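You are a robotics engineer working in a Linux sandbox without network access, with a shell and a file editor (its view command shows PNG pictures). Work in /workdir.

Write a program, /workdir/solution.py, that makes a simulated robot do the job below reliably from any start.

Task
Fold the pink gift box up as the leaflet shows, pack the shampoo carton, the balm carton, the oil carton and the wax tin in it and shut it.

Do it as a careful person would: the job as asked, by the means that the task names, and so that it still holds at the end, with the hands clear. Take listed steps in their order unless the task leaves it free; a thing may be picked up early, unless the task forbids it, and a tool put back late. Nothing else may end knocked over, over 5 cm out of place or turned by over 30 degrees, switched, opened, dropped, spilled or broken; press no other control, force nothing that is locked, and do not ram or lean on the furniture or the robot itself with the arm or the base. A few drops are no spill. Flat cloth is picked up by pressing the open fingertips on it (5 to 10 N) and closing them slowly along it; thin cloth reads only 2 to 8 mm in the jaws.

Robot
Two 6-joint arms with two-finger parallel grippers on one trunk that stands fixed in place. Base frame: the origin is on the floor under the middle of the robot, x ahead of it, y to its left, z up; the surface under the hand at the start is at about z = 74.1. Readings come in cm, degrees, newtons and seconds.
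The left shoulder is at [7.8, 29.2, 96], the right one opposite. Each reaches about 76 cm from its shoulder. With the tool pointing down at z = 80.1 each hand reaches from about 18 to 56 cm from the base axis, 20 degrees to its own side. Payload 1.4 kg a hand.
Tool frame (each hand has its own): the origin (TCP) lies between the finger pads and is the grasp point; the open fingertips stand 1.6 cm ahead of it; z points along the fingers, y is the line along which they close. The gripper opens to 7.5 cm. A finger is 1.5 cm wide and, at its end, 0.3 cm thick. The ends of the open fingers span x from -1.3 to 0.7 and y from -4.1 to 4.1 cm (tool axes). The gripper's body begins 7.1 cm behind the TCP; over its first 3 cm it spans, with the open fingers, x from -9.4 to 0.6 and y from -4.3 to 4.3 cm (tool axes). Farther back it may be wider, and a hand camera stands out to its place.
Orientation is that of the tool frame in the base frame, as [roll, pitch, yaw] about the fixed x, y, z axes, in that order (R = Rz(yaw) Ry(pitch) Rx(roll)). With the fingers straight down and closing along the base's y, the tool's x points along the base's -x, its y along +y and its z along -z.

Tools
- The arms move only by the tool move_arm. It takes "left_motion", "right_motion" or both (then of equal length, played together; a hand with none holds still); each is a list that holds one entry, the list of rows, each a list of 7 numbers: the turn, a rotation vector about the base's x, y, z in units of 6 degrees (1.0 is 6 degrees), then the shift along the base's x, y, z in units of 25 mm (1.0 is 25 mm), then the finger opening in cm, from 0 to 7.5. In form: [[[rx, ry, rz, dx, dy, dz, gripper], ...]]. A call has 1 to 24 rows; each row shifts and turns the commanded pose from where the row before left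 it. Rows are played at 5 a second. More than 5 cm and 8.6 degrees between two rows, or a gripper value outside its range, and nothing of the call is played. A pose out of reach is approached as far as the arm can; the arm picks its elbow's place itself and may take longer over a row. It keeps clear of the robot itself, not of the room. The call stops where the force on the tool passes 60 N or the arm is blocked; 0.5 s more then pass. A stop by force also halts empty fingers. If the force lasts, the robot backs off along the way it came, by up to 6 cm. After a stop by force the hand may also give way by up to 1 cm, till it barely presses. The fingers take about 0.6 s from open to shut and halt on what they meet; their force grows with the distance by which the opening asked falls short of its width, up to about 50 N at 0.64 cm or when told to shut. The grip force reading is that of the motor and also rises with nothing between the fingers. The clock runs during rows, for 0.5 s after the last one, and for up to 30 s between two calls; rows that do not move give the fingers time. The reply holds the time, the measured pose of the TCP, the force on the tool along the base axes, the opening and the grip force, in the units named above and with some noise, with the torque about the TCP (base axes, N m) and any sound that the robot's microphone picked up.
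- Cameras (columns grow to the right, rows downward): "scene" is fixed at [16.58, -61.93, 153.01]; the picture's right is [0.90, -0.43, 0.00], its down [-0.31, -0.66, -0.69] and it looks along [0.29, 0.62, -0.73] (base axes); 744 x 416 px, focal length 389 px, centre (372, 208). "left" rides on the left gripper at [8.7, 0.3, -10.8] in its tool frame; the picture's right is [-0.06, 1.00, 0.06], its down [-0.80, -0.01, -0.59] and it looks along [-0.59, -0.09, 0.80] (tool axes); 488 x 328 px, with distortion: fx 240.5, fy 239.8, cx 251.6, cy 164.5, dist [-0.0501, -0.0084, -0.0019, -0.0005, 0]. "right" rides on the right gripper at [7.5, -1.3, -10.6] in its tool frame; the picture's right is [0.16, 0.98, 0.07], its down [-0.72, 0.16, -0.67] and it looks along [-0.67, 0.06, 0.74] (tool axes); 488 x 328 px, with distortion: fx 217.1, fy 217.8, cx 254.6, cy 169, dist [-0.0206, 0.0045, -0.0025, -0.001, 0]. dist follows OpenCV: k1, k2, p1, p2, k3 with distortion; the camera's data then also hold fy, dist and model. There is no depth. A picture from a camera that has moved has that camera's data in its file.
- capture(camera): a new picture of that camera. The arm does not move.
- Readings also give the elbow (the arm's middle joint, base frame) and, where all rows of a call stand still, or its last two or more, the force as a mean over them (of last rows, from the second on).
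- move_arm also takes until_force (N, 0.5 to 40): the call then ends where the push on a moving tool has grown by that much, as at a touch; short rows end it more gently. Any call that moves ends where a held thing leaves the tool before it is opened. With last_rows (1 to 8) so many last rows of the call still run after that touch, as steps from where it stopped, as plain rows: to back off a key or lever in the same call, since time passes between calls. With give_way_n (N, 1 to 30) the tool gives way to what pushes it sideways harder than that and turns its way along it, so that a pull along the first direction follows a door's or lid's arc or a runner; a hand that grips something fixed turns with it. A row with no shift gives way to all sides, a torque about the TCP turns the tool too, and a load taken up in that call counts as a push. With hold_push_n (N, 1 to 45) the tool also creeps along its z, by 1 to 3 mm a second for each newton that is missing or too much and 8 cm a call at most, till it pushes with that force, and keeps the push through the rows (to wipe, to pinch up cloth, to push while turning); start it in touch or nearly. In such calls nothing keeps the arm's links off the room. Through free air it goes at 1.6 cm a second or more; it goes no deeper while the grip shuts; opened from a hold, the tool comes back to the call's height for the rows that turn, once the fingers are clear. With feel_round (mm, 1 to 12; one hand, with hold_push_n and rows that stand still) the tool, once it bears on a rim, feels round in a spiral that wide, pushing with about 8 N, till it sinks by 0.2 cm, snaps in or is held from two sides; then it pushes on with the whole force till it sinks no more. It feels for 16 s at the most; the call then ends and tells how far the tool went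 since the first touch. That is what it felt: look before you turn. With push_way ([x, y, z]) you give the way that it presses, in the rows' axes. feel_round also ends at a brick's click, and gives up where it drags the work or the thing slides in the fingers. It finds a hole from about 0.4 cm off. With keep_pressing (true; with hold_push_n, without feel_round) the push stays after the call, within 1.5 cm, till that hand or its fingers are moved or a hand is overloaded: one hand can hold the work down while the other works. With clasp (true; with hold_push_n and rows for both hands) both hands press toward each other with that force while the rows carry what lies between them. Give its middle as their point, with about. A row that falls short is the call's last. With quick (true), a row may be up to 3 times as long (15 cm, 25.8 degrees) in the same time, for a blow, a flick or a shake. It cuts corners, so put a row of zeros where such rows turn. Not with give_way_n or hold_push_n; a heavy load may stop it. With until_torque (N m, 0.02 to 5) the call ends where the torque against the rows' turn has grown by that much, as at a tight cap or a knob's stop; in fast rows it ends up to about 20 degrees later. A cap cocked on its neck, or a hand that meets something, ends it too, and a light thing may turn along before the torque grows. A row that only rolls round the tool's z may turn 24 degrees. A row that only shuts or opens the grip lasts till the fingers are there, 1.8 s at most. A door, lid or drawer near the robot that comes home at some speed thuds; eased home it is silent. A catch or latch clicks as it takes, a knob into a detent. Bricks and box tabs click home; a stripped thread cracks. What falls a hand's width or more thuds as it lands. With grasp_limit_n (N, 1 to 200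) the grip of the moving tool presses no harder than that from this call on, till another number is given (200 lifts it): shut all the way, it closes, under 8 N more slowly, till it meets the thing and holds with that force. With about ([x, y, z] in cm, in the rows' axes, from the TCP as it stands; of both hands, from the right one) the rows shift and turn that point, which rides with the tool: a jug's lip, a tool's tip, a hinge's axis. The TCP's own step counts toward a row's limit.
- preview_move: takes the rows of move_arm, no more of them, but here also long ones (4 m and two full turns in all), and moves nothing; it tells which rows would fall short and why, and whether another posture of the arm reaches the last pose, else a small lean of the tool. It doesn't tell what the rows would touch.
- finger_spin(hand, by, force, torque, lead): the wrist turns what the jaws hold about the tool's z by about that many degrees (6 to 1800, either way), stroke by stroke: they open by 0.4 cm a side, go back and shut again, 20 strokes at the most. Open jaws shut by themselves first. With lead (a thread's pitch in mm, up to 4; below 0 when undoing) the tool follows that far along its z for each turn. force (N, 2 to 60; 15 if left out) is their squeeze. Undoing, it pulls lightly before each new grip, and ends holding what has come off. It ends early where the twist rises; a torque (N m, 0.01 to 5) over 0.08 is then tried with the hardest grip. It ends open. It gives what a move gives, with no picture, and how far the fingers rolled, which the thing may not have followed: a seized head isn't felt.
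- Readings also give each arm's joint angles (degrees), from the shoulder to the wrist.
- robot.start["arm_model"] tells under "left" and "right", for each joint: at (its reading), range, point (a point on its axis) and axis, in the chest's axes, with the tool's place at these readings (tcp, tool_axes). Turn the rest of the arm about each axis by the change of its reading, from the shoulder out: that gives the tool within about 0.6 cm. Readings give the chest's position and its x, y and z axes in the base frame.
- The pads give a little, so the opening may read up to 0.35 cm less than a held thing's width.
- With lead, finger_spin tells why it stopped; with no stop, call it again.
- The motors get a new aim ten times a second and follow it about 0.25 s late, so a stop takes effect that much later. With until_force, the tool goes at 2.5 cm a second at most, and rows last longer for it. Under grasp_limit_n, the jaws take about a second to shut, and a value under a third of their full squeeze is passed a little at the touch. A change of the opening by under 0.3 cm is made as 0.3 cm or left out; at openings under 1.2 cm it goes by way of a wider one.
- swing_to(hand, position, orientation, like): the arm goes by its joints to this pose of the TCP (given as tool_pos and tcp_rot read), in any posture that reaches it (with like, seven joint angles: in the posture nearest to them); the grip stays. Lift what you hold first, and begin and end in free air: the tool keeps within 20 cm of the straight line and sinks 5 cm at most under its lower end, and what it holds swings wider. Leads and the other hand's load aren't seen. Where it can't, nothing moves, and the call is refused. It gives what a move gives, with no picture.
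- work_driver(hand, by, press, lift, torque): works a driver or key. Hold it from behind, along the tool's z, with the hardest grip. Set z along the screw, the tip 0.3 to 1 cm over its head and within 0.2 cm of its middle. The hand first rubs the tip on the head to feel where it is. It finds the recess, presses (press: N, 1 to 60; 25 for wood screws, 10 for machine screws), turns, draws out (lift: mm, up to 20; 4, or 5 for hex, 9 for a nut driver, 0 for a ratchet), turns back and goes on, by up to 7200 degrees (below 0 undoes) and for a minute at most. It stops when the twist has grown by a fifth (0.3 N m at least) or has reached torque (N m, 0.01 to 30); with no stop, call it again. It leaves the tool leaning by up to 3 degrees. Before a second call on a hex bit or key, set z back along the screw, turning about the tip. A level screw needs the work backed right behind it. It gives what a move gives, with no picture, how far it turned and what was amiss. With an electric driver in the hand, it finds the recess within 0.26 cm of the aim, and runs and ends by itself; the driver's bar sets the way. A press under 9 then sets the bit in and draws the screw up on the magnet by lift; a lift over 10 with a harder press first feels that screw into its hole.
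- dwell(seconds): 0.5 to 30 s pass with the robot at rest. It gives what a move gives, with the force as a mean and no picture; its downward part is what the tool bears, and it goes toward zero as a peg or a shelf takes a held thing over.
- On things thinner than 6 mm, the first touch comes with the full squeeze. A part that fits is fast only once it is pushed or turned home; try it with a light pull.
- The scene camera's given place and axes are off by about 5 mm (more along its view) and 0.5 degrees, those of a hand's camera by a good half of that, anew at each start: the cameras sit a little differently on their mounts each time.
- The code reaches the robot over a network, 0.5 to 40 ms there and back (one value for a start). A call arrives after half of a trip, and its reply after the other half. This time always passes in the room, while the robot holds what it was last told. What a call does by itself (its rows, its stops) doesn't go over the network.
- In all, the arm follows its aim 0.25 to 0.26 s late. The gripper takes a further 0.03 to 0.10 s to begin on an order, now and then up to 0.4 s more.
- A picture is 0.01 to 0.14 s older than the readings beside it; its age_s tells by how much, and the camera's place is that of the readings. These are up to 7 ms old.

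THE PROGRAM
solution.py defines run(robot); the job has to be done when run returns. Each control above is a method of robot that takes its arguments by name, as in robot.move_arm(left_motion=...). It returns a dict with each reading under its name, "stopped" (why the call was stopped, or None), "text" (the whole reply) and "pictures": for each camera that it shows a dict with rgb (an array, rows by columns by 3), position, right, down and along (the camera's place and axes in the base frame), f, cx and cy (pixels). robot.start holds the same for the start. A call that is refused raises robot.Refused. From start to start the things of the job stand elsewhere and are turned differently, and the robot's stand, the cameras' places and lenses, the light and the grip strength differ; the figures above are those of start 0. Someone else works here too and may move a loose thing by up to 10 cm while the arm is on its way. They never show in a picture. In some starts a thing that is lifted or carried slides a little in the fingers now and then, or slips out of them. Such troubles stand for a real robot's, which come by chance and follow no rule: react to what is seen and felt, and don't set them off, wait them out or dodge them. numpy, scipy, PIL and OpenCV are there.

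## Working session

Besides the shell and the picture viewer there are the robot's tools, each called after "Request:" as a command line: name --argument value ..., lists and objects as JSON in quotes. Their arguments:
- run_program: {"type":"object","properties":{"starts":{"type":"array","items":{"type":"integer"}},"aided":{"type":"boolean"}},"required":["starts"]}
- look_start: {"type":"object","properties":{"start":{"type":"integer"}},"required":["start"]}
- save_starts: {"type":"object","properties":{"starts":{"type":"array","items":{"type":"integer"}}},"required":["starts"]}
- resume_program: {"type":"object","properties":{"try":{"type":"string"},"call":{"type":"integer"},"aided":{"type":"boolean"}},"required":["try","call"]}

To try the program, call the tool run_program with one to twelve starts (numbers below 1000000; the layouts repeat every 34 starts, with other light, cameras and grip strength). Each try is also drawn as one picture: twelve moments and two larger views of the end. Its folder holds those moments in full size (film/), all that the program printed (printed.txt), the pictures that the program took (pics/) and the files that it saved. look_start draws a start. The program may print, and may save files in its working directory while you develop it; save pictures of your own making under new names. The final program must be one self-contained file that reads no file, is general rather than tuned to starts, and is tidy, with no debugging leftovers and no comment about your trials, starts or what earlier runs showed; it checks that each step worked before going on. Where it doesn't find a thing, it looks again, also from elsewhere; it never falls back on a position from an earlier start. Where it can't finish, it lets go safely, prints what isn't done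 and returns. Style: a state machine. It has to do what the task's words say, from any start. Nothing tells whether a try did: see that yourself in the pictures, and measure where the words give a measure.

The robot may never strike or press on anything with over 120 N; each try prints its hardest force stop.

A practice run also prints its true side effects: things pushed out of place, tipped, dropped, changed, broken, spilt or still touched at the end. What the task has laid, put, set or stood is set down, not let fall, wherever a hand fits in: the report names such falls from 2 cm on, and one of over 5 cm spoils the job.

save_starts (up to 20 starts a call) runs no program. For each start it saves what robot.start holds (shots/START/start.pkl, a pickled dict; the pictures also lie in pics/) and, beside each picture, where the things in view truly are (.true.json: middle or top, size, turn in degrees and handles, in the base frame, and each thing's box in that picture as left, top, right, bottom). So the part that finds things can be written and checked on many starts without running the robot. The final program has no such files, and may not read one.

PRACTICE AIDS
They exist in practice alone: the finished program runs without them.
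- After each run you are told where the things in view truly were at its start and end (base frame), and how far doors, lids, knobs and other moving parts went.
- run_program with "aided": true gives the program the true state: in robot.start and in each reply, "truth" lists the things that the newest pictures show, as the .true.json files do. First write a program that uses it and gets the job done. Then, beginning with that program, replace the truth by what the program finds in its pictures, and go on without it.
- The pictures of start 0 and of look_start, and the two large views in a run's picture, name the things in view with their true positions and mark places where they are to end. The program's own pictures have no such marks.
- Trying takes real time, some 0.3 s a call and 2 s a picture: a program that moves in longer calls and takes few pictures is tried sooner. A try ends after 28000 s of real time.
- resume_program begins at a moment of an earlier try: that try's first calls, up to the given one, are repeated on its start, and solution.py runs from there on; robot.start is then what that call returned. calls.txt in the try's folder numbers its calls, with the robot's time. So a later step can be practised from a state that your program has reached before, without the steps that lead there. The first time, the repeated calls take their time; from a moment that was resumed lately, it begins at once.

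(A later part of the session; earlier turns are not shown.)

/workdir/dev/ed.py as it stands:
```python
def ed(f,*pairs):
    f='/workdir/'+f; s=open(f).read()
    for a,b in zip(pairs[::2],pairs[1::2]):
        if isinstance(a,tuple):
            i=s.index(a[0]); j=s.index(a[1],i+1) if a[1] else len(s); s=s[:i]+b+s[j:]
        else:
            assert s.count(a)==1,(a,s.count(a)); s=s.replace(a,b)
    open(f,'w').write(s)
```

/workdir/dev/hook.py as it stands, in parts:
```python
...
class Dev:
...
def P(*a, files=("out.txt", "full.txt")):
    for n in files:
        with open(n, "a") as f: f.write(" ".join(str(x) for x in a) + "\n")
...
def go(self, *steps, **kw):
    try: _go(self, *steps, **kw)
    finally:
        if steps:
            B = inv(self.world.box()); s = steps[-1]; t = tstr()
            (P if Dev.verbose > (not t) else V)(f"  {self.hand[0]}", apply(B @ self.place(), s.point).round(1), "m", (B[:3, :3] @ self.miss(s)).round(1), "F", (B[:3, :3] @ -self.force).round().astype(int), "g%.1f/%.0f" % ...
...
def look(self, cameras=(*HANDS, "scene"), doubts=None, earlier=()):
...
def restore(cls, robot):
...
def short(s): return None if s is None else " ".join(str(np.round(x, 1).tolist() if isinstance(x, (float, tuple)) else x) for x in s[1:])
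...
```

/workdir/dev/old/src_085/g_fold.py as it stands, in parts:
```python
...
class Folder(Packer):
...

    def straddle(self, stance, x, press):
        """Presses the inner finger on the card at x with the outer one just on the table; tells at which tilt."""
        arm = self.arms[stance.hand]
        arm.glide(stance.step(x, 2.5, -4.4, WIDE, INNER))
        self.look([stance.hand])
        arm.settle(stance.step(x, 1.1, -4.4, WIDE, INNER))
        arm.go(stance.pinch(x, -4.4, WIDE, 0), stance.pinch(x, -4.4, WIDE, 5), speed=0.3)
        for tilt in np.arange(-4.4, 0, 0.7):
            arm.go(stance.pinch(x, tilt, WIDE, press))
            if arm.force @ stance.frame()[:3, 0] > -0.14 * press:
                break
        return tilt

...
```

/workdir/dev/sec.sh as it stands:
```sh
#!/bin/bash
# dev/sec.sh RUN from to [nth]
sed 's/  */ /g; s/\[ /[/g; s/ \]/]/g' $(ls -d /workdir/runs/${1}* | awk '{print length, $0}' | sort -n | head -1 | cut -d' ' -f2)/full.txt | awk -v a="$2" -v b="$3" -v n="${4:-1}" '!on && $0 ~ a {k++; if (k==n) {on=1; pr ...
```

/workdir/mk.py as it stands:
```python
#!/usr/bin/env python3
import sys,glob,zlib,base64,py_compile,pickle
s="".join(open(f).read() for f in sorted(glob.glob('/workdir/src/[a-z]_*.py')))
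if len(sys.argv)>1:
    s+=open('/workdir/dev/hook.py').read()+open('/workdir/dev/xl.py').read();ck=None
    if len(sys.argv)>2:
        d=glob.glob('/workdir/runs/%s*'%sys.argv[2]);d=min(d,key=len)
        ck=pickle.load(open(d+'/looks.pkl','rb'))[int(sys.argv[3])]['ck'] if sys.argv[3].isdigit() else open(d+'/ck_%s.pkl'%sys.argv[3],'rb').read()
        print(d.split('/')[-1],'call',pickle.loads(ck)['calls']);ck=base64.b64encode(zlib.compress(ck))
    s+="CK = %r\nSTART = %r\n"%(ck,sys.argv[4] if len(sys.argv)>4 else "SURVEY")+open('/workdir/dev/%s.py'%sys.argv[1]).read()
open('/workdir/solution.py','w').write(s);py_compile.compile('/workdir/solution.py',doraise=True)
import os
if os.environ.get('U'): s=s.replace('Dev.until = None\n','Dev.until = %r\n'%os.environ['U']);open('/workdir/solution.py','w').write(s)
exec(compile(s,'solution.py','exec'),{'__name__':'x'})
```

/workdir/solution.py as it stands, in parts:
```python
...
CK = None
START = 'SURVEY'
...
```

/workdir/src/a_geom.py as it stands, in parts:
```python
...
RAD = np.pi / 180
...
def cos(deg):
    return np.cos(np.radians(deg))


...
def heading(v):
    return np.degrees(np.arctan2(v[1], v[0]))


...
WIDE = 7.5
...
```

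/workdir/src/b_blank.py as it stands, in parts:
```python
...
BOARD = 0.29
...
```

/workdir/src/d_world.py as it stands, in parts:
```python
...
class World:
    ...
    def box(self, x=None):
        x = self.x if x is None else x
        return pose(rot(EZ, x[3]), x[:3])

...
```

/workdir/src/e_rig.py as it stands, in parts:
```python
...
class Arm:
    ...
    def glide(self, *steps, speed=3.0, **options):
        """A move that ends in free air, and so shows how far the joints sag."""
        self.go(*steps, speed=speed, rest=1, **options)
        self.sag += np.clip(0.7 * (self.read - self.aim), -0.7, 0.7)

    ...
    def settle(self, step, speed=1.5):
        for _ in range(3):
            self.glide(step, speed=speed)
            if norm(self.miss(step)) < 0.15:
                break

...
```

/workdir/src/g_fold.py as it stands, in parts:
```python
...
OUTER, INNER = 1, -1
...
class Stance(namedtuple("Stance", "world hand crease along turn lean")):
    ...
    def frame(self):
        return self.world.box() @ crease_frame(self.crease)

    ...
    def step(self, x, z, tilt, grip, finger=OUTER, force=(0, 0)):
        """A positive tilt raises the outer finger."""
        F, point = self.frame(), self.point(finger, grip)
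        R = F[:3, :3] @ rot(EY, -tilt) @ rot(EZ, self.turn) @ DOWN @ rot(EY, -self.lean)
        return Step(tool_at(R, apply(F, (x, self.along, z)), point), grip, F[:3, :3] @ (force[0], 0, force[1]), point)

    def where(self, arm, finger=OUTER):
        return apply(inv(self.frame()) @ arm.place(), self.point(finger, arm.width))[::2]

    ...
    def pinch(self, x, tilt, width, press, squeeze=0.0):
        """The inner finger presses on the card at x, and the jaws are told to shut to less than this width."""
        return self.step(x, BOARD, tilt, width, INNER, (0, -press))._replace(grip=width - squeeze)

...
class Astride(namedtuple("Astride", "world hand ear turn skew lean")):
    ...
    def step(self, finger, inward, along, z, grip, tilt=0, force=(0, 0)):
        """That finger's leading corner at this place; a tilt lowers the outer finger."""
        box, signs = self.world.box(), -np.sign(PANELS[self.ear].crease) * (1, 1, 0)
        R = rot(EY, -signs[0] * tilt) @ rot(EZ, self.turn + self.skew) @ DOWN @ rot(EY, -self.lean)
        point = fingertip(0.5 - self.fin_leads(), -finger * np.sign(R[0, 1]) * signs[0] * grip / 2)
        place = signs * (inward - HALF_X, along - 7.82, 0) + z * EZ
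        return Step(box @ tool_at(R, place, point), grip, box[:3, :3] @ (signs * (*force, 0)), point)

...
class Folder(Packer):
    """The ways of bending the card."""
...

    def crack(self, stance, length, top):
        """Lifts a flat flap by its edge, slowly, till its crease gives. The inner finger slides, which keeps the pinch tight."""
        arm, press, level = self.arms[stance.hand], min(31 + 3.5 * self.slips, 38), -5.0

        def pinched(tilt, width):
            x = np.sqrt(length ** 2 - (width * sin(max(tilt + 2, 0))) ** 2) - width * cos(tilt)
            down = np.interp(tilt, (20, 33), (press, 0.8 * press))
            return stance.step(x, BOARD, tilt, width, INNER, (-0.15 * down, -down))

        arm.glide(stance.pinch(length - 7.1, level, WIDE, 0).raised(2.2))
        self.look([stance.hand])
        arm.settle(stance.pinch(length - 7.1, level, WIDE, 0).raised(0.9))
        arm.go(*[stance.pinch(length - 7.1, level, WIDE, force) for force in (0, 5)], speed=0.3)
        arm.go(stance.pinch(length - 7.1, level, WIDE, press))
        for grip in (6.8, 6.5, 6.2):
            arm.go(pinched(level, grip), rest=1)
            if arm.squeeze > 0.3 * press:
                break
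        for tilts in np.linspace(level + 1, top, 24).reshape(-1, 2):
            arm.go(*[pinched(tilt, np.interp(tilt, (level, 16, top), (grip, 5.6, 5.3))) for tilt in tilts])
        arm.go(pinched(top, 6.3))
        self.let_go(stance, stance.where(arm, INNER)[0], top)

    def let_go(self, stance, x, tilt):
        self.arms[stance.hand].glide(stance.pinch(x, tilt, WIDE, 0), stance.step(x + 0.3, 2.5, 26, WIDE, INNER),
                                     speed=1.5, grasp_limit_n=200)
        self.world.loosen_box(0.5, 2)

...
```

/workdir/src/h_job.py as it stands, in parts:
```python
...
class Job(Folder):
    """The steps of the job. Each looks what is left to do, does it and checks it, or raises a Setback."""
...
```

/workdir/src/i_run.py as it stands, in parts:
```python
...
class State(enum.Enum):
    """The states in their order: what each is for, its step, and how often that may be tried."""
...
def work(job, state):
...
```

```bash
cd /workdir && for v in 082 085; do echo "--- $v"; python3 - <<EOF
s=open('dev/old/src_$v/g_fold.py').read()
i=s.index('    def straddle') if 'def straddle' in s else s.index('    def crack'); print(s[i:s.index('    def let_go')])
EOF
done; dev/sec.sh 089_start15 "crack" "look#" 12 | head -3;  awk '/ crack /{n++} n==12' runs/089_start15/full.txt | head -26 | cut -c1-130; awk '/ crack /{n++} n==1' runs/089_start1/full.txt | head -26 | cut -c1-130
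```

```text
--- 082
    def straddle(self, stance, x, press):
        """Presses the inner finger on the card at x with the outer one just on the table; tells at which tilt."""
        arm = self.arms[stance.hand]
        arm.glide(stance.step(x, 2.5, -4.4, WIDE, INNER))
        self.look([stance.hand])
        arm.settle(stance.step(x, 1.1, -4.4, WIDE, INNER))
        arm.go(stance.pinch(x, -4.4, WIDE, 0), stance.pinch(x, -4.4, WIDE, 5), speed=0.3)
        for tilt in np.arange(-4.4, 0, 0.7):
            arm.go(stance.pinch(x, tilt, WIDE, press))
            if arm.force @ stance.frame()[:3, 0] > -0.14 * press:
                break
        return tilt

    def crack(self, stance, length, top, press=28):
        """Lifts a flat flap by its edge till its crease gives. The inner finger slides, which keeps the pinch tight."""
        arm, level = self.arms[stance.hand], self.straddle(stance, length - 7.05, press)

        def pinched(tilt, more=0.0):
            width = np.interp(tilt, (level, 12, top), (6.6, 5.6, 5.4))
            x = np.sqrt(length ** 2 - (width * sin(max(tilt + 2, 0))) ** 2) - width * cos(tilt)
            down = np.interp(tilt, (12, top), (press, 0.8 * press))
            return stance.step(x, BOARD, tilt, width + more, INNER, (-0.15 * down, -down))

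        arm.go(stance.pinch(length - 7.05, level, 7.2, press, 0.6), rest=1)
        arm.go(*[pinched(tilt) for tilt in (*np.arange(level, 12, 1.2), *np.linspace(13, top, 4))])
        arm.go(pinched(top, 1.0))
        self.let_go(stance, stance.where(arm, INNER)[0], top)


--- 085
    def straddle(self, stance, x, press):
        """Presses the inner finger on the card at x with the outer one just on the table; tells at which tilt."""
        arm = self.arms[stance.hand]
        arm.glide(stance.step(x, 2.5, -4.4, WIDE, INNER))
        self.look([stance.hand])
        arm.settle(stance.step(x, 1.1, -4.4, WIDE, INNER))
        arm.go(stance.pinch(x, -4.4, WIDE, 0), stance.pinch(x, -4.4, WIDE, 5), speed=0.3)
        for tilt in np.arange(-4.4, 0, 0.7):
            arm.go(stance.pinch(x, tilt, WIDE, press))
            if arm.force @ stance.frame()[:3, 0] > -0.14 * press:
                break
        return tilt

    def crack(self, stance, length, top):
        """Lifts a flat flap by its edge till its crease gives. The inner finger slides, which keeps the pinch tight."""
        arm, press = self.arms[stance.hand], min(28 + 4 * self.slips, 40)
        level = self.straddle(stance, length - 7.05, press)

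        def pinched(tilt, more=0.0):
            width = np.interp(tilt, (level, 12, top), (6.6, 5.6, 5.4))
            x = np.sqrt(length ** 2 - (width * sin(max(tilt + 2, 0))) ** 2) - width * cos(tilt)
            down = np.interp(tilt, (12, top), (press, 0.8 * press))
            return stance.step(x, BOARD, tilt, width + more, INNER, (-0.15 * down, -down))

        arm.go(stance.pinch(length - 7.05, level, 7.2, press, 0.6), rest=1)
        arm.go(*[pinched(tilt) for tilt in (*np.arange(level, 12, 1.2), *np.linspace(13, top, 4))])
        arm.go(pinched(top, 1.0))
        self.let_go(stance, stance.where(arm, INNER)[0], top)


 crack right side+ -6 90 12 4.7 26
 r [6.8 -6. 2.5] m [0. 0. -0.] F [1 0 0] g7.5/0 
 look#33 c412 r 0.86 [-0.2 0.2 0.3 -0.1] 
  crack right side+ -6 90 12 4.7 26
  r [ 6.8 -6.   2.5] m [ 0.  0. -0.] F [1 0 0] g7.5/0 
 look#33 c412 r 0.86 [-0.2  0.2  0.3 -0.1] 
  r [ 6.5 -6.1  1.2] m [-0.3 -0.1 -0. ] F [1 1 0] g7.5/0 
  r [ 6.7 -6.1  1. ] m [-0.1 -0.1 -0.2] F [ 6  3 -1] g7.5/0 
  r [ 6.8 -6.   1. ] m [ 0.   0.  -0.2] F [2 1 0] g7.5/0 
  r [ 6.9 -5.9  0.9] m [0.1 0.1 0.6] F [ 6  2 -7] g7.5/0 
  r [ 6.7 -6.3 -0.1] m [-0.1 -0.3 -0.4] F [  9  -2 -38] g7.4/0 
  r [ 7.3 -6.1 -0.1] m [ 0.2 -0.1 -0.4] F [ -4  -4 -36] g6.9/7 
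  r [ 7.6 -6.1 -0.1] m [ 0.2 -0.1 -0.4] F [  3   0 -34] g6.5/0 
  r [ 7.9 -6.1 -0.1] m [ 0.2 -0.1 -0.3] F [  2  -1 -34] g6.2/1 
  r [ 7.8 -6.  -0.1] m [ 0.   0.  -0.4] F [ -6  -2 -36] g6.1/0 
  r [ 7.6 -5.8 -0.1] m [-0.2  0.2 -0.4] F [ -4   0 -36] g6.1/0 
  r [ 7.7 -5.8 -0. ] m [-0.2  0.2 -0.3] F [ -6   1 -36] g6.1/0 
  r [ 7.5 -5.8 -0.1] m [-0.5  0.2 -0.3] F [ -6  -3 -36] g5.8/0 
  r [ 7.5 -5.8 -0. ] m [-0.5  0.2 -0.3] F [ -6  -1 -34] g5.8/0 
  r [ 7.5 -5.8 -0. ] m [-0.5  0.2 -0.3] F [ -7  -2 -33] g5.8/0 
  r [ 7.6 -5.8 -0. ] m [-0.6  0.2 -0.3] F [ -6  -2 -30] g5.7/0 
  r [ 7.6 -5.8 -0. ] m [-0.6  0.2 -0.3] F [ -5  -1 -30] g5.7/0 
  r [ 7.5 -5.8 -0. ] m [-0.7  0.2 -0.3] F [ -4   0 -28] g5.5/0 
  r [ 7.5 -5.7  0. ] m [-0.8  0.3 -0.3] F [ -8  -2 -27] g5.5/0 
  r [ 7.5 -5.7  0. ] m [-0.8  0.3 -0.3] F [ -5  -1 -26] g5.5/0 
  r [ 7.4 -5.8 -0. ] m [-1.   0.2 -0.3] F [ -3  -2 -26] g5.1/0 
  r [ 7.5 -5.6  0.2] m [ 0.3  0.4 -0.1] F [ -7  -1 -24] g6.2/0 
  r [ 7.9 -5.9  2.6] m [0.  0.1 0.1] F [2 2 0] g7.5/0 
  r [ 7.9 -6.1  3.3] m [ 0.  -0.1  0.3] F [2 1 0] g7.5/0 
  crack right side- 6 -90 19 4.7 26
  r [-6.9 -6.   2.5] m [-0.1 -0.  -0. ] F [-1  0  0] g7.5/0 
 look#3 c30 r 0.81 [-0.1  0.3  0.  -0.2] 
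  r [-6.8 -6.1  1. ] m [-0.  -0.1 -0.2] F [-1  0  0] g7.5/0 
  r [-6.9 -6.1  0.9] m [-0.1 -0.1 -0.2] F [0 0 0] g7.5/0 
  r [-6.9 -6.1  1. ] m [-0.1 -0.1 -0.2] F [0 0 0] g7.5/0 
  r [-6.7 -5.7  0.9] m [0.1 0.3 0.6] F [-1  2 -8] g7.5/0 
  r [-7.1 -6.   0.2] m [-0.3  0.  -0.1] F [ -7   1 -29] g7.4/0 
  r [-7.8 -6.2 -0. ] m [-0.7 -0.2 -0.3] F [ -2   0 -28] g6.8/0 
  r [-8.2 -6.1  0.1] m [-0.8 -0.1 -0.2] F [ -2  -1 -27] g6.5/0 box=49.6,-9.0,-8,t0
  r [-8.5 -6.1  0.1] m [-0.8 -0.1 -0.2] F [ -1  -1 -27] g6.2/1 
  r [-8.4 -6.4 -0.1] m [-0.6 -0.4 -0.3] F [  5   0 -28] g6.2/0 
  r [-8.1 -6.2  0.1] m [-0.3 -0.2 -0.2] F [  4   0 -27] g6.2/0 s-=2
  r [-8.1 -6.2  0.1] m [-0.2 -0.2 -0.2] F [  6   1 -30] g6.1/14 s-=5
  r [-8.  -6.3  0.1] m [-0.  -0.3 -0.2] F [  6   0 -28] g6.1/14 s-=8
  r [-7.7 -6.2  0.3] m [ 0.3 -0.2 -0. ] F [  6   2 -28] g6.1/10 box=50.0,-9.0,-7,t0
  r [-7.3 -6.3  0.3] m [ 0.8 -0.3  0. ] F [  6   0 -30] g5.7/0 s-=0 box=50.3,-9.0,-7,t0
  r [-7.3 -6.2  0.4] m [ 0.8 -0.2  0.1] F [  5   1 -28] g5.7/0 
  r [-7.3 -6.3  0.4] m [ 0.9 -0.3  0.2] F [  7   0 -29] g5.7/0 
  r [-7.3 -6.3  0.5] m [ 0.9 -0.3  0.2] F [  7   1 -30] g5.7/0 
  r [-7.2 -6.3  0.5] m [ 1.1 -0.3  0.2] F [  7   1 -30] g5.2/0 
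  r [-7.2 -6.3  0.6] m [ 1.1 -0.3  0.3] F [  6   1 -29] g5.4/0 
  r [-7.3 -6.3  0.6] m [ 1.1 -0.3  0.3] F [  6   1 -27] g5.4/0 
  r [-7.  -6.3  0.6] m [ 0.2 -0.3  0.3] F [  5   0 -28] g6.2/0 
  r [-7.4 -6.   3. ] m [ 0.  -0.   0.5] F [3 1 0] g7.5/0 box=50.6,-9.0,-7,t0
  r [-7.3 -5.9  3.2] m [0.1 0.1 0.2] F [-1 -1  0] g7.5/0 
```

```bash
cd /workdir && cat > dev/cs.py <<'EOF'
import sys,re,glob
for run in sys.argv[1:]:
  for d in sorted(glob.glob(f'/workdir/runs/{run}*')):
    out=[];cur=None
    for l in open(d+'/full.txt'):
        w=l.split()
        if not w: continue
        if w[0] in('crack','ratchet','==','scoop_front','press','bear_down'):
            if cur: out.append(cur)
            cur=None
            if w[0]=='crack': cur=[{'rim':'(?:front|rim|inner)'}.get(w[2],w[2].replace('side','s').replace('wing','w')),0,w[1][0]+w[3]+','+w[5]]
        elif cur and w[0] in 'lr':
            for a in re.findall(' '+cur[0].replace('+','\\+')+r'=(\d+)',l): cur[1]=max(cur[1],int(a))
    s='';last=None
    for n,a,st in out:
        n='fr' if '(' in n else n
        if (n,st)!=last: s+=f' {n}[{st}]:';k=0
        k+=1
        s+=(f'{a},' if k<9 else '.' if a<19 else str(a));last=(n,st)
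    print(d.split('/')[-1],re.sub(r'\.{6,}',lambda m:'..x%d'%len(m[0]),s)[:330])
EOF
python3 dev/cs.py 079 082 085 089
```

```text
079_start0  s+[l0,4]:0,8,43, s-[l6,-3]:0,0,0,0,5,36, fr[l-1.5,12]:20,
079_start1  s-[r3,26]:0,0,32,45,53,
079_start10  s-[r0,26]:30,42, s+[r0,26]:31,33,16, fr[r-1.5,12]:0,37, flap[l-3,4]:44, w+[l2,12]:44, w-[l0,4]:45,
079_start11  s-[l0,12]:33, s+[l6,19]:0,34, fr[r-1.5,12]:25, flap[l0,4]:42, w+[l2,4]:42, w-[l-2,-3]:44,
079_start12  s-[r0,4]:36,52, s+[r-6,4]:34, fr[r-1.5,12]:24, flap[l0,4]:42, w+[l2,4]:44, w-[l-2,19]:49,
079_start4  s+[r0,12]:36, s-[r0,4]:35, fr[r-1.5,12]:27, flap[l0,4]:44, w+[l2,4]:45, w-[l-2,4]:44,
079_start8  s-[l-6,26]:38, s+[l6,26]:33, fr[r-1.5,12]:22, flap[l0,12]:42, w+[l0,26]:10, w+[l2,19]:24, w-[l-2,19]:50,
079_start9  s-[r-6,26]:36, s+[r-3,4]:12, fr[r0,19]:26, flap[l0,4]:41, w+[l2,19]:44, w-[l0,4]:48,
082_start0  s+[l0,4]:33, s-[l0,-3]:0,0,36, fr[r-1.5,12]:26, flap[l0,4]:0,0,0,13, w+[l0,4]:12, w-[l-2,4]:2,31,
082_start1  s-[r6,19]:33,
082_start10  s-[r3,19]:36, s+[r-6,19]:35, fr[r-1.5,12]:2,32, flap[l0,4]:15, w+[l2,19]:52, w-[l-2,19]:0,52,
082_start16  s-[l-6,26]:37, s+[r-6,-3]:35, fr[r-1.5,12]:29, flap[l0,4]:51, w+[l2,4]:49, w-[l-2,12]:10,
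082_start19  s-[r0,12]:30, s+[r0,19]:35, fr[r-1.5,12]:31,38,47,53,
082_start22  s+[l0,-3]:36, s-[l6,19]:0,0,0,0,0,0,0,0,..x6 s-[l0,4]:34,45,52,59,61, fr[l1.5,-3]:4, fr[l1.5,12]:32,
082_start6  s-[l-6,-12]:0,0,0,0,0,0,0,0,..x2141 s+[l3,19]:0,0,0,0,0,0,0,0,..x6 s+[l6,19]:0,0,0,0,0,0,0,0,..x47
082_start9  s-[r-3,-3]:35, s+[r3,4]:35,47,
085_start1  s-[r6,19]:0,0,0,0, s-[r0,19]:0,0,0, s-[r3,19]:2, s-[r6,4]:7,0, s-[l-6,19]:26,
085_start13  s-[l0,12]:33, s+[l0,12]:0,0,36, fr[r-1.5,12]:29, flap[l0,4]:21, w+[l2,4]:53, w-[l-2,-3]:0,13,
085_start15  s-[l-3,12]:33, s+[r-3,19]:3,38, fr[r-1.5,12]:30,
085_start19  s-[r0,12]:31, s+[r-3,12]:32, fr[r-1.5,12]:29, flap[l0,12]:50,29, w+[l0,-3]:59, w-[l0,-3]:64,
085_start22  s+[l0,4]:38, s-[l6,19]:0,0,0,0,0,0,0,0,... s-[l0,4]:34,44,54, fr[l1.5,12]:26, flap[r-3,4]:50, w+[r0,12]:25, w-[r-2,12]:3,20,
085_start5  s-[r0,-3]:33, s+[r0,19]:34, fr[r-1.5,12]:26, flap[l0,4]:52, w+[l2,-3]:19, w-[l-2,-3]:21,
085_start6  s-[l-6,-12]:0,0,0,2,0,34, s+[l0,12]:0,0,0,0,0,0,0,0,.40 fr[r-1.5,4]:31, flap[l0,4]:12, w+[l2,-3]:0,0,0,0,0,0,0,0,.....
085_start9  s-[r-3,-3]:34, s+[r3,-3]:36, fr[r-1.5,12]:2,
089_start1  s-[r6,19]:8,11,7,12,11,10, s-[r0,19]:15,13,15,17, s-[r3,19]:16,
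089_start13  s-[l0,12]:32, s+[l0,12]:34, fr[r-1.5,12]:30, flap[l0,4]:52, w+[l2,4]:0,0,0,0,0,0,0,0,....51 w-[l-2,-3]:53,
089_start15  s-[l-3,12]:34, s+[r-6,12]:0,0,0,0,0,0,0,0,..x103
089_start19  s-[r0,12]:31, s+[r-3,12]:31, fr[r-1.5,12]:30, flap[l0,12]:37, w+[l2,-3]:0,0,0,0,0,0,0,0,.....53 w-[l-2,12]:55,
089_start22  s+[l0,4]:33, s-[l6,12]:0,0, s-[l6,19]:0, s-[l0,4]:33,46,56, fr[l1.5,12]:2, fr[l1.5,4]:30, flap[r-3,4]:54, w+[r2,4]:59, w-[r-2,12]:0,0,6,0,
089_start5  s-[r0,-3]:36, s+[r-3,19]:34, fr[r-1.5,12]:34, flap[l0,4]:20,19,51,0, w+[l2,4]:0,0,0,0,0,0,0,0,..x62
089_start6  s-[l-6,-12]:0,0,0,0,0,0,0,0,..x6 s-[l-6,26]:14,17,27, s+[l6,12]:14,13,13,13,13,13,13,12,..x2331 fr[r-1.5,12]:13,28, flap[l0,4]:35, w+[l2,-3]:0,0,0,0,0,0,0,0,.....
089_start9  s-[r-6,-12]:0,13,0,0,0,14,0,0,.....36 s+[r-3,4]:0,0,0,0,0,0,0,0,..x6 s+[r0,-3]:0,0,0,0,0,0,0,0,..x6 s+[r0,4]:0,0,0,0,0,0,0,0,..x2634 fr[r-1.5,12]:30, flap[l-3,4]:32, w+[l2,4]:40, w-[l0,4]:57,
```

```bash
cd /workdir && grep -n "STIFFNESS =\|GEAR_GIVE =\|STICTION =" src/*.py; s(){ awk -v k=$3 -v p="$2" '$0 ~ " crack .*"p{n++} n==k' runs/$1/full.txt | sed -n "1p;5,$4p" | cut -c3-100 | tr -s ' '; }; s 085_start22 side- 3 16; s 085_start6 wing 3 14;  s 085_start6 "side\\\\+" 3 14; s 082_start6 side- 3 14; s 079_start0 side- 2 14
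```

```text
src/a_geom.py:106:STIFFNESS = np.array([80.0, 80.0, 80.0, 10.0, 10.0, 10.0]) * RAD   # N m for each degree
src/a_geom.py:107:STICTION = np.array([0.12, 0.38, 0.28, 0.22, 0.2, 0.22])           # how far a joint trails its command
src/a_geom.py:108:GEAR_GIVE = 0.07                                                   # unread give, as a share of the read one
crack left side- 6 -90 19 4.7 26
l [-6.7 -6. 1.1] m [0.1 0. 0. ] F [-7 1 0] g7.5/0 
l [-7. -6. 1.] m [-0.1 -0. 0.7] F [-2 0 -8] g7.4/0 
l [-6.7 -6.1 0.1] m [ 0.2 -0.1 -0.2] F [ -8 0 -36] g7.3/0 
l [-6.6 -6.1 -0. ] m [ 0.2 -0.1 -0.3] F [ -8 0 -34] g7.3/0 
l [-6.5 -6.2 -0.1] m [ 0.3 -0.2 -0.3] F [ -8 -1 -33] g7.4/0 
l [-6.5 -6.2 -0.2] m [ 0.4 -0.2 -0.5] F [ -8 1 -34] g7.4/0 
l [-6.4 -6.2 -0.2] m [ 0.4 -0.2 -0.5] F [ -6 0 -33] g7.4/0 
l [-6.3 -6.2 -0.4] m [ 0.5 -0.2 -0.6] F [ -6 -1 -33] g7.4/0 
l [-6.3 -6.1 -0.4] m [ 0.6 -0.1 -0.7] F [ 0 -1 -33] g7.4/0 
l [-6.3 -6.1 -0.4] m [ 0.6 -0.1 -0.7] F [ -4 -1 -33] g6.7/9 box=44.7,9.3,171,t0
l [-5.4 -5.3 -0.3] m [ 2.9 0.7 -0.6] F [ 2 -2 -25] g5.4/0 
l [-5.2 -5.4 -0.6] m [ 3.1 0.6 -0.9] F [ 1 -2 -24] g6.3/0 
crack left wing+ 2 90 -3 3.8 31
l [ 5.4 23.9 1. ] m [-0.1 0.1 -0.1] F [2 0 0] g7.5/0 
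l [ 5.4 23.8 1. ] m [-0.1 0. -0.1] F [ 1 0 -1] g7.5/0 
l [ 5.5 23.9 0.7] m [0. 0.1 0.4] F [-3 -2 -6] g7.5/0 
l [ 5. 24. -0.] m [-0.4 0.2 -0.3] F [ 13 0 -38] g7.4/0 lid=1
l [ 5. 24.1 -0.1] m [-0.4 0.3 -0.4] F [ 10 1 -36] g7.4/0 
l [ 5. 24.2 -0.2] m [-0.5 0.4 -0.5] F [ 7 1 -37] g7.4/0 
l [ 5.1 24.1 -0.2] m [-0.4 0.3 -0.5] F [ 1 -2 -36] g7.5/0 
l [ 5.1 24.1 -0.2] m [-0.4 0.3 -0.5] F [ 0 0 -37] g6.8/13 
l [ 5.9 24.2 -0.1] m [-0.6 0.4 -0.4] F [ -5 0 -24] g5.3/0 
l [ 5.8 24.1 -0.1] m [-0.7 0.3 -0.4] F [ -3 -1 -23] g6.3/0 
crack left side+ 0 -90 12 4.7 26
l [6.8 0.1 0.8] m [-0. 0.1 -0.3] F [ 0 0 -2] g7.5/0 
l [6.8 0.1 1. ] m [-0. 0.1 -0.1] F [ 1 -2 1] g7.5/0 
l [ 7. -0. 0.7] m [ 0.1 -0. 0.4] F [ 4 -3 -7] g7.5/0 
l [ 6.9 0.2 -0.2] m [ 0. 0.2 -0.4] F [ 6 -1 -37] g7.5/0 
l [ 6.9 0.2 -0.1] m [ 0. 0.2 -0.4] F [ 0 3 -35] g7.5/0 
l [ 6.9 0.2 -0.1] m [ 0. 0.2 -0.4] F [ 1 2 -37] g6.8/12 box=41.5,1.1,27,t0
l [ 7.7 -0.1 -0.1] m [-0.7 -0.1 -0.3] F [ -4 1 -29] g5.5/0 
l [ 7.6 -0.1 -0.1] m [-0.7 -0.1 -0.4] F [ -2 0 -28] g6.3/0 
l [8. 0.1 3.1] m [0. 0.1 0.6] F [0 1 0] g7.5/0 
l [8.2 0. 3. ] m [0.2 0. 0. ] F [ 2 -2 0] g7.5/0 
crack left side- -6 -90 -12 4.7 26
l [-6.7 5.9 0.7] m [ 0.2 -0.1 0.4] F [-1 0 -4] g7.5/0 
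l [-7.1 6.3 -0.1] m [-0.2 0.3 -0.4] F [ -7 1 -25] g7.4/0 
l [-7.1 6.3 -0.2] m [-0.2 0.3 -0.5] F [ -3 0 -26] g7.5/0 
l [-7.3 6.3 -0.2] m [-0.5 0.3 -0.5] F [ -3 1 -26] g6.6/4 
l [-8. 6.4 0.3] m [0.3 0.4 0. ] F [ 2 -1 -21] g5.6/0 
l [-7.8 6.4 0.3] m [ 0.5 0.4 -0. ] F [ 1 0 -21] g6.3/0 
l [-8.2 5.9 2.3] m [ 0. -0.1 -0.2] F [-1 0 1] g7.5/0 
l [-8.2 6. 3.1] m [0.1 0. 0.1] F [-1 0 0] g7.5/0 
ook#8 c72 ls 0.64 [-0.1 0.8 -0. 1.3] s-:3/0
crack left side- 6 90 -3 4.7
l [-6.9 -5.8 1.1] m [-0.1 0.2 -0. ] F [ 1 -3 0] g7.5/0 
l [-7. -5.9 1.1] m [-0.1 0.1 -0. ] F [ 1 -1 0] g7.5/0 
l [-6.9 -6.1 0.6] m [-0. -0.1 0.3] F [-1 -1 -3] g7.5/0 
l [-7.1 -6.4 0.3] m [-0.2 -0.4 0.1] F [ -1 -2 -28] g7.5/0 
l [-7.1 -6.3 0.3] m [-0.2 -0.3 0. ] F [ 1 -1 -28] g6.8/9 
l [-7.7 -6. 0.5] m [0.6 0. 0.2] F [ 5 2 -29] g5.6/0 box=39.1,7.8,15,t0
l [-7.6 -6. 0.4] m [0.7 0. 0.1] F [ 5 0 -28] g6.2/0 
l [-7.8 -6.3 2.6] m [ 0.2 -0.3 0.1] F [-1 0 0] g7.5/0 
l [-7.7 -5.9 3.1] m [0. 0.1 0.1] F [0 0 0] g7.5/0 
ook#23 c213 ls 0.84 [-1.9 0.5 0.4 0.6] s-:0/0
```

```bash
cd /workdir && cat > dev/x3.py <<'EOF'
def L(job, s, tag):
    arm = job.arms[s.hand]; i, o = s.where(arm, INNER), s.where(arm, OUTER); F = -arm.force @ s.frame()[:3, :3]
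    P("X %s t%.2f in %.2f %.2f out %.2f %.2f F %.0f %.0f g%.2f/%.0f a%.1f b%.1f,%.1f" % (tag, heading(o - i), *i, *o, F[0], F[2], arm.width, arm.squeeze, Dev.ang.get(s.crease, -1), *Dev.box["centre"][:2]))
def crack(self, s, length, top):
    arm, press = self.arms[s.hand], 32
    P("X", short(s))
    arm.glide(s.step(length - 7.1, 2.5, -5, WIDE, INNER)); self.look([s.hand])
    arm.settle(s.step(length - 7.1, 1.2, -5, WIDE, INNER))
    for f in (0, 5): arm.go(s.pinch(length - 7.1, -5, WIDE, f), speed=0.3); L(self, s, f"f{f}")
    level = None
    for t in np.arange(-5, 1.1, 0.75):
        arm.go(s.pinch(length - 7.1, t, WIDE, press)); L(self, s, "%.1f" % t)
        if level is None and arm.force @ s.frame()[:3, 0] > -0.14 * press: level = t
    level = (level or -1) - 0.3
    arm.go(s.pinch(length - 7.1, level, WIDE, press)); L(self, s, "lev%.1f" % level)
    def pinched(t, w, g): return s.step(length - w, BOARD, t, w, INNER, (-0.12 * press, -press))._replace(grip=g)
    for g in np.arange(6.8, length - 0.9, -0.4):
        w = max(g + 0.1, length); t = level + 2.2 - 16.6 / w
        arm.go(pinched(t, w, g), rest=1); L(self, s, "g%.1f" % g)
        if arm.squeeze > 22: break
    for t in np.arange(t + 3, 24, 3.5):
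        arm.go(pinched(t, w, g), speed=0.3); L(self, s, "%.1f" % t)
    self.let_go(s, s.where(arm, INNER)[0], t); L(self, s, "end")
    raise Halt
Folder.crack = crack
def main(robot):
    Dev.cheat = False; Dev.verbose = 0; Dev.maxfails = 1; Dev.until = None
    work(restore(Job, robot) if CK else Job(robot), State[START])
EOF
./mk.py x3 089_start6 survey SIDES; cat > x.sh <<'EOF'
for d in $(ls -d runs/${1:-$(ls runs | tail -1 | cut -c1-3)}*); do echo "# $d"; grep -E "^X|>>|SETBACK|Error|File" $d/out.txt | cut -c1-110 | sed 's/^X //'; done
EOF
chmod +x x.sh
```

```text
089_start6 call 24
```

Request:
resume_program --try "089_start6" --call 24 --aided true

```text
start 6: the program ran to its end; ended at 70 s after 37 calls; force stops 0; side effects: none; picture: runs/090_start6/film.png
truly, at the start (base frame, cm): pink gift box middle [50.7, 5.0, 74.1], turned 0.0 degrees; shampoo carton middle [42.9, 43.4, 75.0], turned 44.0 degrees; pink gift box inside top [50.7, 5.2, 74.3], turned 0.0 degrees; balm carton middle [38.0, -36.3, 75.1], turned -124.0 degrees; oil carton middle [59.1, -35.0, 75.1], turned 164.0 degrees; wax tin middle [32.5, -5.3, 75.1], turned -33.0 degrees; pink gift box left back ear middle [39.2, 15.5, 74.1], turned to 0.0 degrees (shut 90.0, open 0.0); pink gift box left side middle [39.2, 5.0, 74.1], turned to 0.0 degrees (shut 90.0, open 0.0); pink gift box left lid wing middle [40.2, 25.8, 74.1], turned to 0.0 degrees (shut 90.0, open 0.0); pink gift box back wall middle [50.7, 15.6, 74.1], turned to -0.0 degrees (shut 90.0, open 0.0); pink gift box left front ear middle [39.2, -5.7, 74.1], turned to -0.0 degrees (shut 90.0, open 0.0); pink gift box lid middle [50.7, 25.6, 74.1], turned to 0.0 degrees (shut 90.0, open 0.0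); pink gift box inner wall middle [50.7, -10.8, 74.1], turned to 0.0 degrees (shut 90.0, open 0.0); pink gift box front wall middle [50.7, -5.5, 74.1], turned to -0.0 degrees (shut 90.0, open 0.0); pink gift box wall top middle [50.7, -8.2, 74.1], turned to -0.0 degrees (shut 90.0, open 0.0); pink gift box lid flap middle [50.6, 35.1, 74.1], turned to 0.0 degrees (shut 90.0, open 0.0)
truly, at the end (base frame, cm): pink gift box middle [50.6, 5.2, 74.1], turned 1.0 degrees; shampoo carton middle [42.9, 43.4, 75.0], turned 44.0 degrees; pink gift box inside top [50.6, 5.4, 74.3], turned 1.0 degrees; balm carton middle [38.0, -36.3, 75.1], turned -124.0 degrees; oil carton middle [59.1, -35.0, 75.1], turned 164.0 degrees; wax tin middle [32.5, -5.3, 75.1], turned -33.0 degrees; pink gift box left back ear middle [38.9, 15.5, 74.1], turned to 0.1 degrees (shut 90.0, open 0.0); pink gift box left side middle [39.1, 5.0, 74.1], turned to 0.0 degrees (shut 90.0, open 0.0); pink gift box back wall middle [50.4, 15.7, 74.1], turned to 0.0 degrees (shut 90.0, open 0.0); pink gift box left lid wing middle [39.7, 25.8, 74.1], turned to 0.0 degrees (shut 90.0, open 0.0); pink gift box left front ear middle [39.3, -5.8, 74.1], turned to 0.0 degrees (shut 90.0, open 0.0); pink gift box lid middle [50.2, 25.7, 74.1], turned to -0.0 degrees (shut 90.0, open 0.0); pink gift box front wall middle [50.8, -5.3, 74.1], turned to 0.0 degrees (shut 90.0, open 0.0); pink gift box wall top middle [50.9, -8.0, 74.1], turned to -0.0 degrees (shut 90.0, open 0.0); pink gift box right back ear middle [61.9, 15.9, 74.1], turned to 0.0 degrees (shut 90.0, open 0.0); pink gift box right side middle [62.1, 5.5, 74.1], turned to 0.0 degrees (shut 90.0, open 0.0)
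truly, parts that move: pink gift box left back ear turns from 90 (shut) to 0 (open) degrees: 0 at the start, 0 to 0.1 on the way, 0.1 at the end; pink gift box left side turns from 90 (shut) to 0 (open) degrees: 0 at the start, 0 to 0.3 on the way, 0 at the end; pink gift box left lid wing turns from 90 (shut) to 0 (open) degrees: 0 at the start, 0 to 0 on the way, 0 at the end; pink gift box back wall turns from 90 (shut) to 0 (open) degrees: -0 at the start, -0 to -0 on the way, 0 at the end; pink gift box left front ear turns from 90 (shut) to 0 (open) degrees: -0 at the start, -0 to -0 on the way, 0 at the end; pink gift box lid turns from 90 (shut) to 0 (open) degrees: 0 at the start, 0 to 0 on the way, -0 at the end; pink gift box inner wall turns from 90 (shut) to 0 (open) degrees: 0 at the start, 0 to 0 on the way, 0 at the end; pink gift box front wall turns from 90 (shut) to 0 (open) degrees: -0 at the start, -0 to -0 on the way, 0 at the end
```

```bash
cd /workdir && ./x.sh
```

```text
# runs/090_start6
left side- -6 -90 -12
f0 t-4.60 in -2.13 0.63 out 5.16 0.04 F -1 -4 g7.31/0 a0.0 b50.7,5.0
f5 t-4.37 in -2.13 0.56 out 5.16 0.01 F 0 -9 g7.31/0 a0.0 b50.7,5.0
-5.0 t-1.74 in -1.77 -0.14 out 5.45 -0.36 F 8 -28 g7.24/0 a0.0 b50.7,5.0
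-4.2 t-1.04 in -1.75 -0.23 out 5.54 -0.36 F 3 -30 g7.31/0 a0.0 b50.7,5.0
-3.5 t-1.05 in -1.75 -0.22 out 5.59 -0.36 F 1 -30 g7.35/1 a0.0 b50.7,5.0
-2.8 t-0.77 in -1.76 -0.25 out 5.59 -0.35 F 1 -30 g7.35/0 a0.0 b50.7,5.0
-2.0 t-0.38 in -1.79 -0.27 out 5.52 -0.32 F -0 -29 g7.31/1 a0.0 b50.7,5.0
-1.2 t0.13 in -1.81 -0.27 out 5.50 -0.26 F 0 -31 g7.31/0 a0.0 b50.7,5.0
-0.5 t0.63 in -1.78 -0.27 out 5.53 -0.19 F -1 -30 g7.31/0 a0.0 b50.7,5.0
0.2 t1.45 in -1.79 -0.25 out 5.52 -0.06 F -1 -30 g7.31/0 a0.0 b50.7,5.0
1.0 t1.75 in -1.81 -0.25 out 5.50 -0.02 F -2 -31 g7.31/0 a0.0 b50.7,5.0
lev-4.5 t-1.43 in -1.64 -0.17 out 5.59 -0.36 F 7 -27 g7.24/0 a0.0 b50.6,5.2
g6.8 t-1.20 in -1.23 -0.25 out 5.51 -0.39 F 1 -30 g6.75/0 a0.0 b50.3,5.3
g6.4 t-1.37 in -0.80 -0.25 out 5.56 -0.40 F 1 -30 g6.37/1 a0.1 b50.3,5.2
g6.0 t-1.54 in -0.41 -0.25 out 5.56 -0.41 F 1 -30 g5.98/1 a0.2 b50.3,5.3
g5.6 t-1.71 in -0.06 -0.24 out 5.53 -0.41 F 1 -29 g5.60/1 a0.2 b50.3,5.3
g5.2 t-1.99 in 0.37 -0.21 out 5.57 -0.39 F 0 -30 g5.21/0 a0.2 b50.3,5.3
g4.8 t-2.37 in 0.76 -0.22 out 5.55 -0.42 F 2 -30 g4.79/0 a0.2 b50.4,5.3
g4.4 t-2.26 in 1.04 -0.25 out 5.48 -0.42 F -1 -30 g4.44/3 a0.3 b50.5,5.4
g4.0 t-2.68 in 1.50 -0.23 out 5.49 -0.41 F -0 -29 g3.99/1 a-0.0 b50.5,5.5
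-2.9 t-0.19 in 1.45 -0.31 out 5.40 -0.33 F -7 -34 g3.95/1 a-0.0 b50.5,5.5
0.6 t2.68 in 1.33 -0.26 out 5.25 -0.08 F -5 -32 g3.92/0 a-0.0 b50.5,5.4
4.1 t5.79 in 1.24 -0.19 out 5.10 0.20 F -4 -31 g3.88/0 a-0.0 b50.5,5.4
7.6 t8.97 in 1.11 -0.16 out 4.94 0.45 F -4 -31 g3.88/0 a-0.0 b50.5,5.4
11.1 t12.59 in 1.10 -0.08 out 4.89 0.76 F -5 -31 g3.88/0 a-0.0 b50.5,5.4
14.6 t15.78 in 1.09 -0.09 out 4.80 0.96 F -5 -32 g3.85/0 a-0.0 b50.5,5.4
18.1 t19.40 in 1.05 0.01 out 4.68 1.29 F -5 -32 g3.85/0 a-0.0 b50.5,5.4
21.6 t22.57 in 0.95 0.25 out 4.46 1.71 F -5 -30 g3.81/0 a-0.0 b50.5,5.4
end t25.76 in 1.08 2.65 out 7.82 5.91 F -4 -0 g7.49/0 a0.0 b50.6,5.2
```

```bash
cd /workdir && python3 - <<'EOF'
exec(open('dev/ed.py').read())
ed('dev/x3.py', ('    for f in (0, 5)', '    self.let_go'), '''    def pinched(x, t, w, g=None): return s.step(x, BOARD, t, w, INNER, (-0.12 * press, -press))._replace(grip=g or w)
    x = length - 7.1
    arm.go(*[s.pinch(x, -5, WIDE, f) for f in (0, 5)], speed=0.3)
    low = np.inf
    for t in np.arange(-5, 3, 1.0):
        arm.go(pinched(x, t, WIDE)); L(self, s, "%.1f" % t)
        low = min(low, s.where(arm)[1]); rise = s.where(arm)[1] - low
        if rise > 0.15: break
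    level = t - rise / WIDE / RAD - 0.3
    arm.go(pinched(x, level, WIDE)); L(self, s, "lev%.1f" % level)
    for g in (6.8, 6.45, 6.1):
        arm.go(pinched(x, level, g), rest=1); L(self, s, "g%.1f" % g)
        if arm.squeeze > 0.2 * press: break
    edge = x + arm.width + s.where(arm, INNER)[0] - x
    for g in np.arange(g - 0.4, length - 0.9, -0.4):
        w = max(g + 0.1, length); t = level + 3
        arm.go(pinched(edge - w, t, w, g), rest=1); L(self, s, "g%.1f" % g)
        if arm.squeeze > 22: break
    for t in np.arange(t + 3, 24, 3.5) if arm.squeeze > 22 else ():
        arm.go(pinched(edge - w, t, w, g), speed=0.3); L(self, s, "%.1f" % t)
''')
EOF
./mk.py x3 089_start6 survey SIDES
```

```text
089_start6 call 24
```

Request:
resume_program --try "089_start6" --call 24 --aided true

```text
start 6: the program ran to its end; ended at 58 s after 23 calls; force stops 0; side effects: none; picture: runs/091_start6/film.png
truly, at the start (base frame, cm): pink gift box middle [50.7, 5.0, 74.1], turned 0.0 degrees; shampoo carton middle [42.9, 43.4, 75.0], turned 44.0 degrees; pink gift box inside top [50.7, 5.2, 74.3], turned 0.0 degrees; balm carton middle [38.0, -36.3, 75.1], turned -124.0 degrees; oil carton middle [59.1, -35.0, 75.1], turned 164.0 degrees; wax tin middle [32.5, -5.3, 75.1], turned -33.0 degrees; pink gift box left back ear middle [39.2, 15.5, 74.1], turned to 0.0 degrees (shut 90.0, open 0.0); pink gift box left side middle [39.2, 5.0, 74.1], turned to 0.0 degrees (shut 90.0, open 0.0); pink gift box left lid wing middle [40.2, 25.8, 74.1], turned to 0.0 degrees (shut 90.0, open 0.0); pink gift box back wall middle [50.7, 15.6, 74.1], turned to -0.0 degrees (shut 90.0, open 0.0); pink gift box left front ear middle [39.2, -5.7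, 74.1], turned to -0.0 degrees (shut 90.0, open 0.0); pink gift box lid middle [50.7, 25.6, 74.1], turned to 0.0 degrees (shut 90.0, open 0.0); pink gift box inner wall middle [50.7, -10.8, 74.1], turned to 0.0 degrees (shut 90.0, open 0.0); pink gift box front wall middle [50.7, -5.5, 74.1], turned to -0.0 degrees (shut 90.0, open 0.0); pink gift box wall top middle [50.7, -8.2, 74.1], turned to -0.0 degrees (shut 90.0, open 0.0); pink gift box lid flap middle [50.6, 35.1, 74.1], turned to 0.0 degrees (shut 90.0, open 0.0)
truly, at the end (base frame, cm): pink gift box middle [51.3, 4.9, 74.1], turned 0.0 degrees; shampoo carton middle [42.9, 43.4, 75.0], turned 44.0 degrees; pink gift box inside top [51.3, 5.1, 74.3], turned 0.0 degrees; balm carton middle [38.0, -36.3, 75.1], turned -124.0 degrees; oil carton middle [59.1, -35.0, 75.1], turned 164.0 degrees; wax tin middle [32.5, -5.3, 75.1], turned -33.0 degrees; pink gift box left back ear middle [39.8, 15.4, 74.1], turned to 0.2 degrees (shut 90.0, open 0.0); pink gift box left side middle [39.7, 4.9, 74.1], turned to 0.0 degrees (shut 90.0, open 0.0); pink gift box back wall middle [51.3, 15.4, 74.1], turned to -0.0 degrees (shut 90.0, open 0.0); pink gift box left lid wing middle [40.8, 25.7, 74.1], turned to 0.0 degrees (shut 90.0, open 0.0); pink gift box left front ear middle [39.8, -5.9, 74.1], turned to 0.0 degrees (shut 90.0, open 0.0); pink gift box lid middle [51.3, 25.4, 74.1], turned to 0.0 degrees (shut 90.0, open 0.0); pink gift box front wall middle [51.3, -5.6, 74.1], turned to 0.0 degrees (shut 90.0, open 0.0); pink gift box wall top middle [51.3, -8.3, 74.1], turned to -0.0 degrees (shut 90.0, open 0.0); pink gift box right back ear middle [62.8, 15.4, 74.1], turned to 0.0 degrees (shut 90.0,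 open 0.0); pink gift box inner wall middle [51.3, -11.0, 74.1], turned to -0.0 degrees (shut 90.0, open 0.0)
truly, parts that move: pink gift box left back ear turns from 90 (shut) to 0 (open) degrees: 0 at the start, 0 to 0.2 on the way, 0.2 at the end; pink gift box left side turns from 90 (shut) to 0 (open) degrees: 0 at the start, 0 to 1.4 on the way, 0 at the end; pink gift box left lid wing turns from 90 (shut) to 0 (open) degrees: 0 at the start, 0 to 0 on the way, 0 at the end; pink gift box back wall turns from 90 (shut) to 0 (open) degrees: -0 at the start, -0 to -0 on the way, -0 at the end; pink gift box left front ear turns from 90 (shut) to 0 (open) degrees: -0 at the start, -0 to -0 on the way, 0 at the end; pink gift box lid turns from 90 (shut) to 0 (open) degrees: 0 at the start, 0 to 0 on the way, 0 at the end; pink gift box inner wall turns from 90 (shut) to 0 (open) degrees: 0 at the start, 0 to 0 on the way, -0 at the end; pink gift box front wall turns from 90 (shut) to 0 (open) degrees: -0 at the start, -0 to -0 on the way, 0 at the end
```

```bash
cd /workdir && ./x.sh
```

```text
# runs/091_start6
left side- -6 -90 -12
-5.0 t-1.48 in -1.84 -0.24 out 5.42 -0.43 F 1 -32 g7.28/0 a0.0 b50.7,5.0
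-4.0 t-0.75 in -1.82 -0.31 out 5.47 -0.41 F -2 -31 g7.31/0 a0.0 b50.7,5.0
-3.0 t-0.79 in -1.81 -0.33 out 5.49 -0.43 F -4 -30 g7.31/0 a0.0 b50.7,5.0
-2.0 t0.01 in -1.82 -0.34 out 5.46 -0.34 F -5 -32 g7.28/0 a0.0 b50.7,5.0
-1.0 t0.71 in -1.81 -0.33 out 5.47 -0.24 F -4 -29 g7.28/0 a0.0 b50.7,5.0
lev-2.8 t-1.08 in -1.85 -0.29 out 5.46 -0.43 F 3 -28 g7.31/0 a0.0 b50.7,5.0
g6.8 t-0.67 in -1.68 -0.32 out 5.11 -0.40 F -5 -31 g6.79/0 a0.0 b50.6,5.1
g6.5 t-0.54 in -1.63 -0.32 out 5.05 -0.38 F -4 -31 g6.68/13 a0.2 b50.6,5.1
g6.0 t0.31 in -1.18 -0.31 out 5.08 -0.27 F -3 -30 g6.26/12 a1.4 b50.6,5.1
g5.6 t-0.05 in -0.83 -0.30 out 5.01 -0.31 F -2 -28 g5.84/11 a1.1 b50.7,5.1
g5.2 t-0.12 in -0.46 -0.31 out 4.96 -0.32 F -2 -28 g5.42/11 a1.1 b50.7,5.1
g4.8 t-0.51 in -0.09 -0.30 out 4.91 -0.35 F -2 -28 g5.00/10 a0.6 b50.8,5.1
g4.4 t-0.18 in 0.29 -0.28 out 4.87 -0.29 F -3 -27 g4.58/10 a1.1 b50.8,5.1
g4.0 t0.03 in 0.55 -0.27 out 4.85 -0.26 F -2 -27 g4.30/13 a1.2 b50.8,5.2
end t25.73 in 0.77 2.68 out 7.52 5.94 F -1 -0 g7.49/0 a0.0 b51.3,4.9
```

```bash
cd /workdir && cat > dev/x3.py <<'EOF'
def one(self, s, length, press, lean2=None, close=0.3, lat=0.12, top=14, dt=1.5, tag=""):
    arm = self.arms[s.hand]; x = length - 7.1
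    arm.glide(s.step(x, 2.5, -5, WIDE, INNER)); self.look([s.hand])
    arm.settle(s.step(x, 1.2, -5, WIDE, INNER))
    def pinched(x, t, w, s=s): return s.step(x, BOARD, t, w, INNER, (-lat * press, -press))
    arm.go(*[s.pinch(x, -5, WIDE, f) for f in (0, 5)], speed=0.3)
    low = np.inf
    for t in np.arange(-5, 3, 1.0):
        arm.go(pinched(x, t, WIDE))
        low = min(low, s.where(arm)[1]); rise = s.where(arm)[1] - low
        if rise > 0.15: break
    level = t - rise / WIDE / RAD - 0.3
    arm.go(pinched(x, level, WIDE))
    for g in (6.8, 6.45, 6.1):
        arm.go(pinched(x, level, g), rest=1)
        if arm.squeeze > 0.2 * press: break
    edge = arm.width + s.where(arm, INNER)[0]; out = ["lev%.1f z%.2f g%.1f/%.0f:" % (level, s.where(arm)[1] - low, arm.width, arm.squeeze)]; peak = 0
    for k, t in enumerate(np.arange(level + 2, top, dt)):
        g = max(g - close * (k % 2), length + 0.3)
        s2 = s if lean2 is None else s._replace(lean=np.interp(k, (0, 3), (s.lean, lean2)))
        step = pinched(edge - g * cos(t), t, g, s2)
        arm.go(step, speed=0.5)
        a = Dev.ang.get(s.crease, -1); out.append("%.1f/%.0f" % (a, arm.squeeze)); peak = max(peak, a)
        if a < peak - 3: break
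    self.let_go(s2, s2.where(arm, INNER)[0], t)
    P("X", tag, s.lean, lean2, close, lat, *out, "b%.1f" % Dev.box["centre"][0])
def crack(self, s, length, top):
    for lean, kw in ((-12, {}), (-12, dict(close=0)), (0.01, {}), (5, {}), (20, {}), (-12, dict(lean2=10)), (12, dict(lean2=-12)), (5, dict(lat=0.25)), (5, dict(lat=0))):
        one(self, s._replace(lean=lean), length, 20, **kw)
    raise Halt
Folder.crack = crack
def main(robot):
    Dev.cheat = False; Dev.verbose = 0; Dev.maxfails = 1; Dev.until = None
    work(restore(Job, robot) if CK else Job(robot), State[START])
EOF
sed -i 's/c1-110/c1-190/' x.sh; ./mk.py x3 089_start6 survey SIDES
```

```text
089_start6 call 24
```

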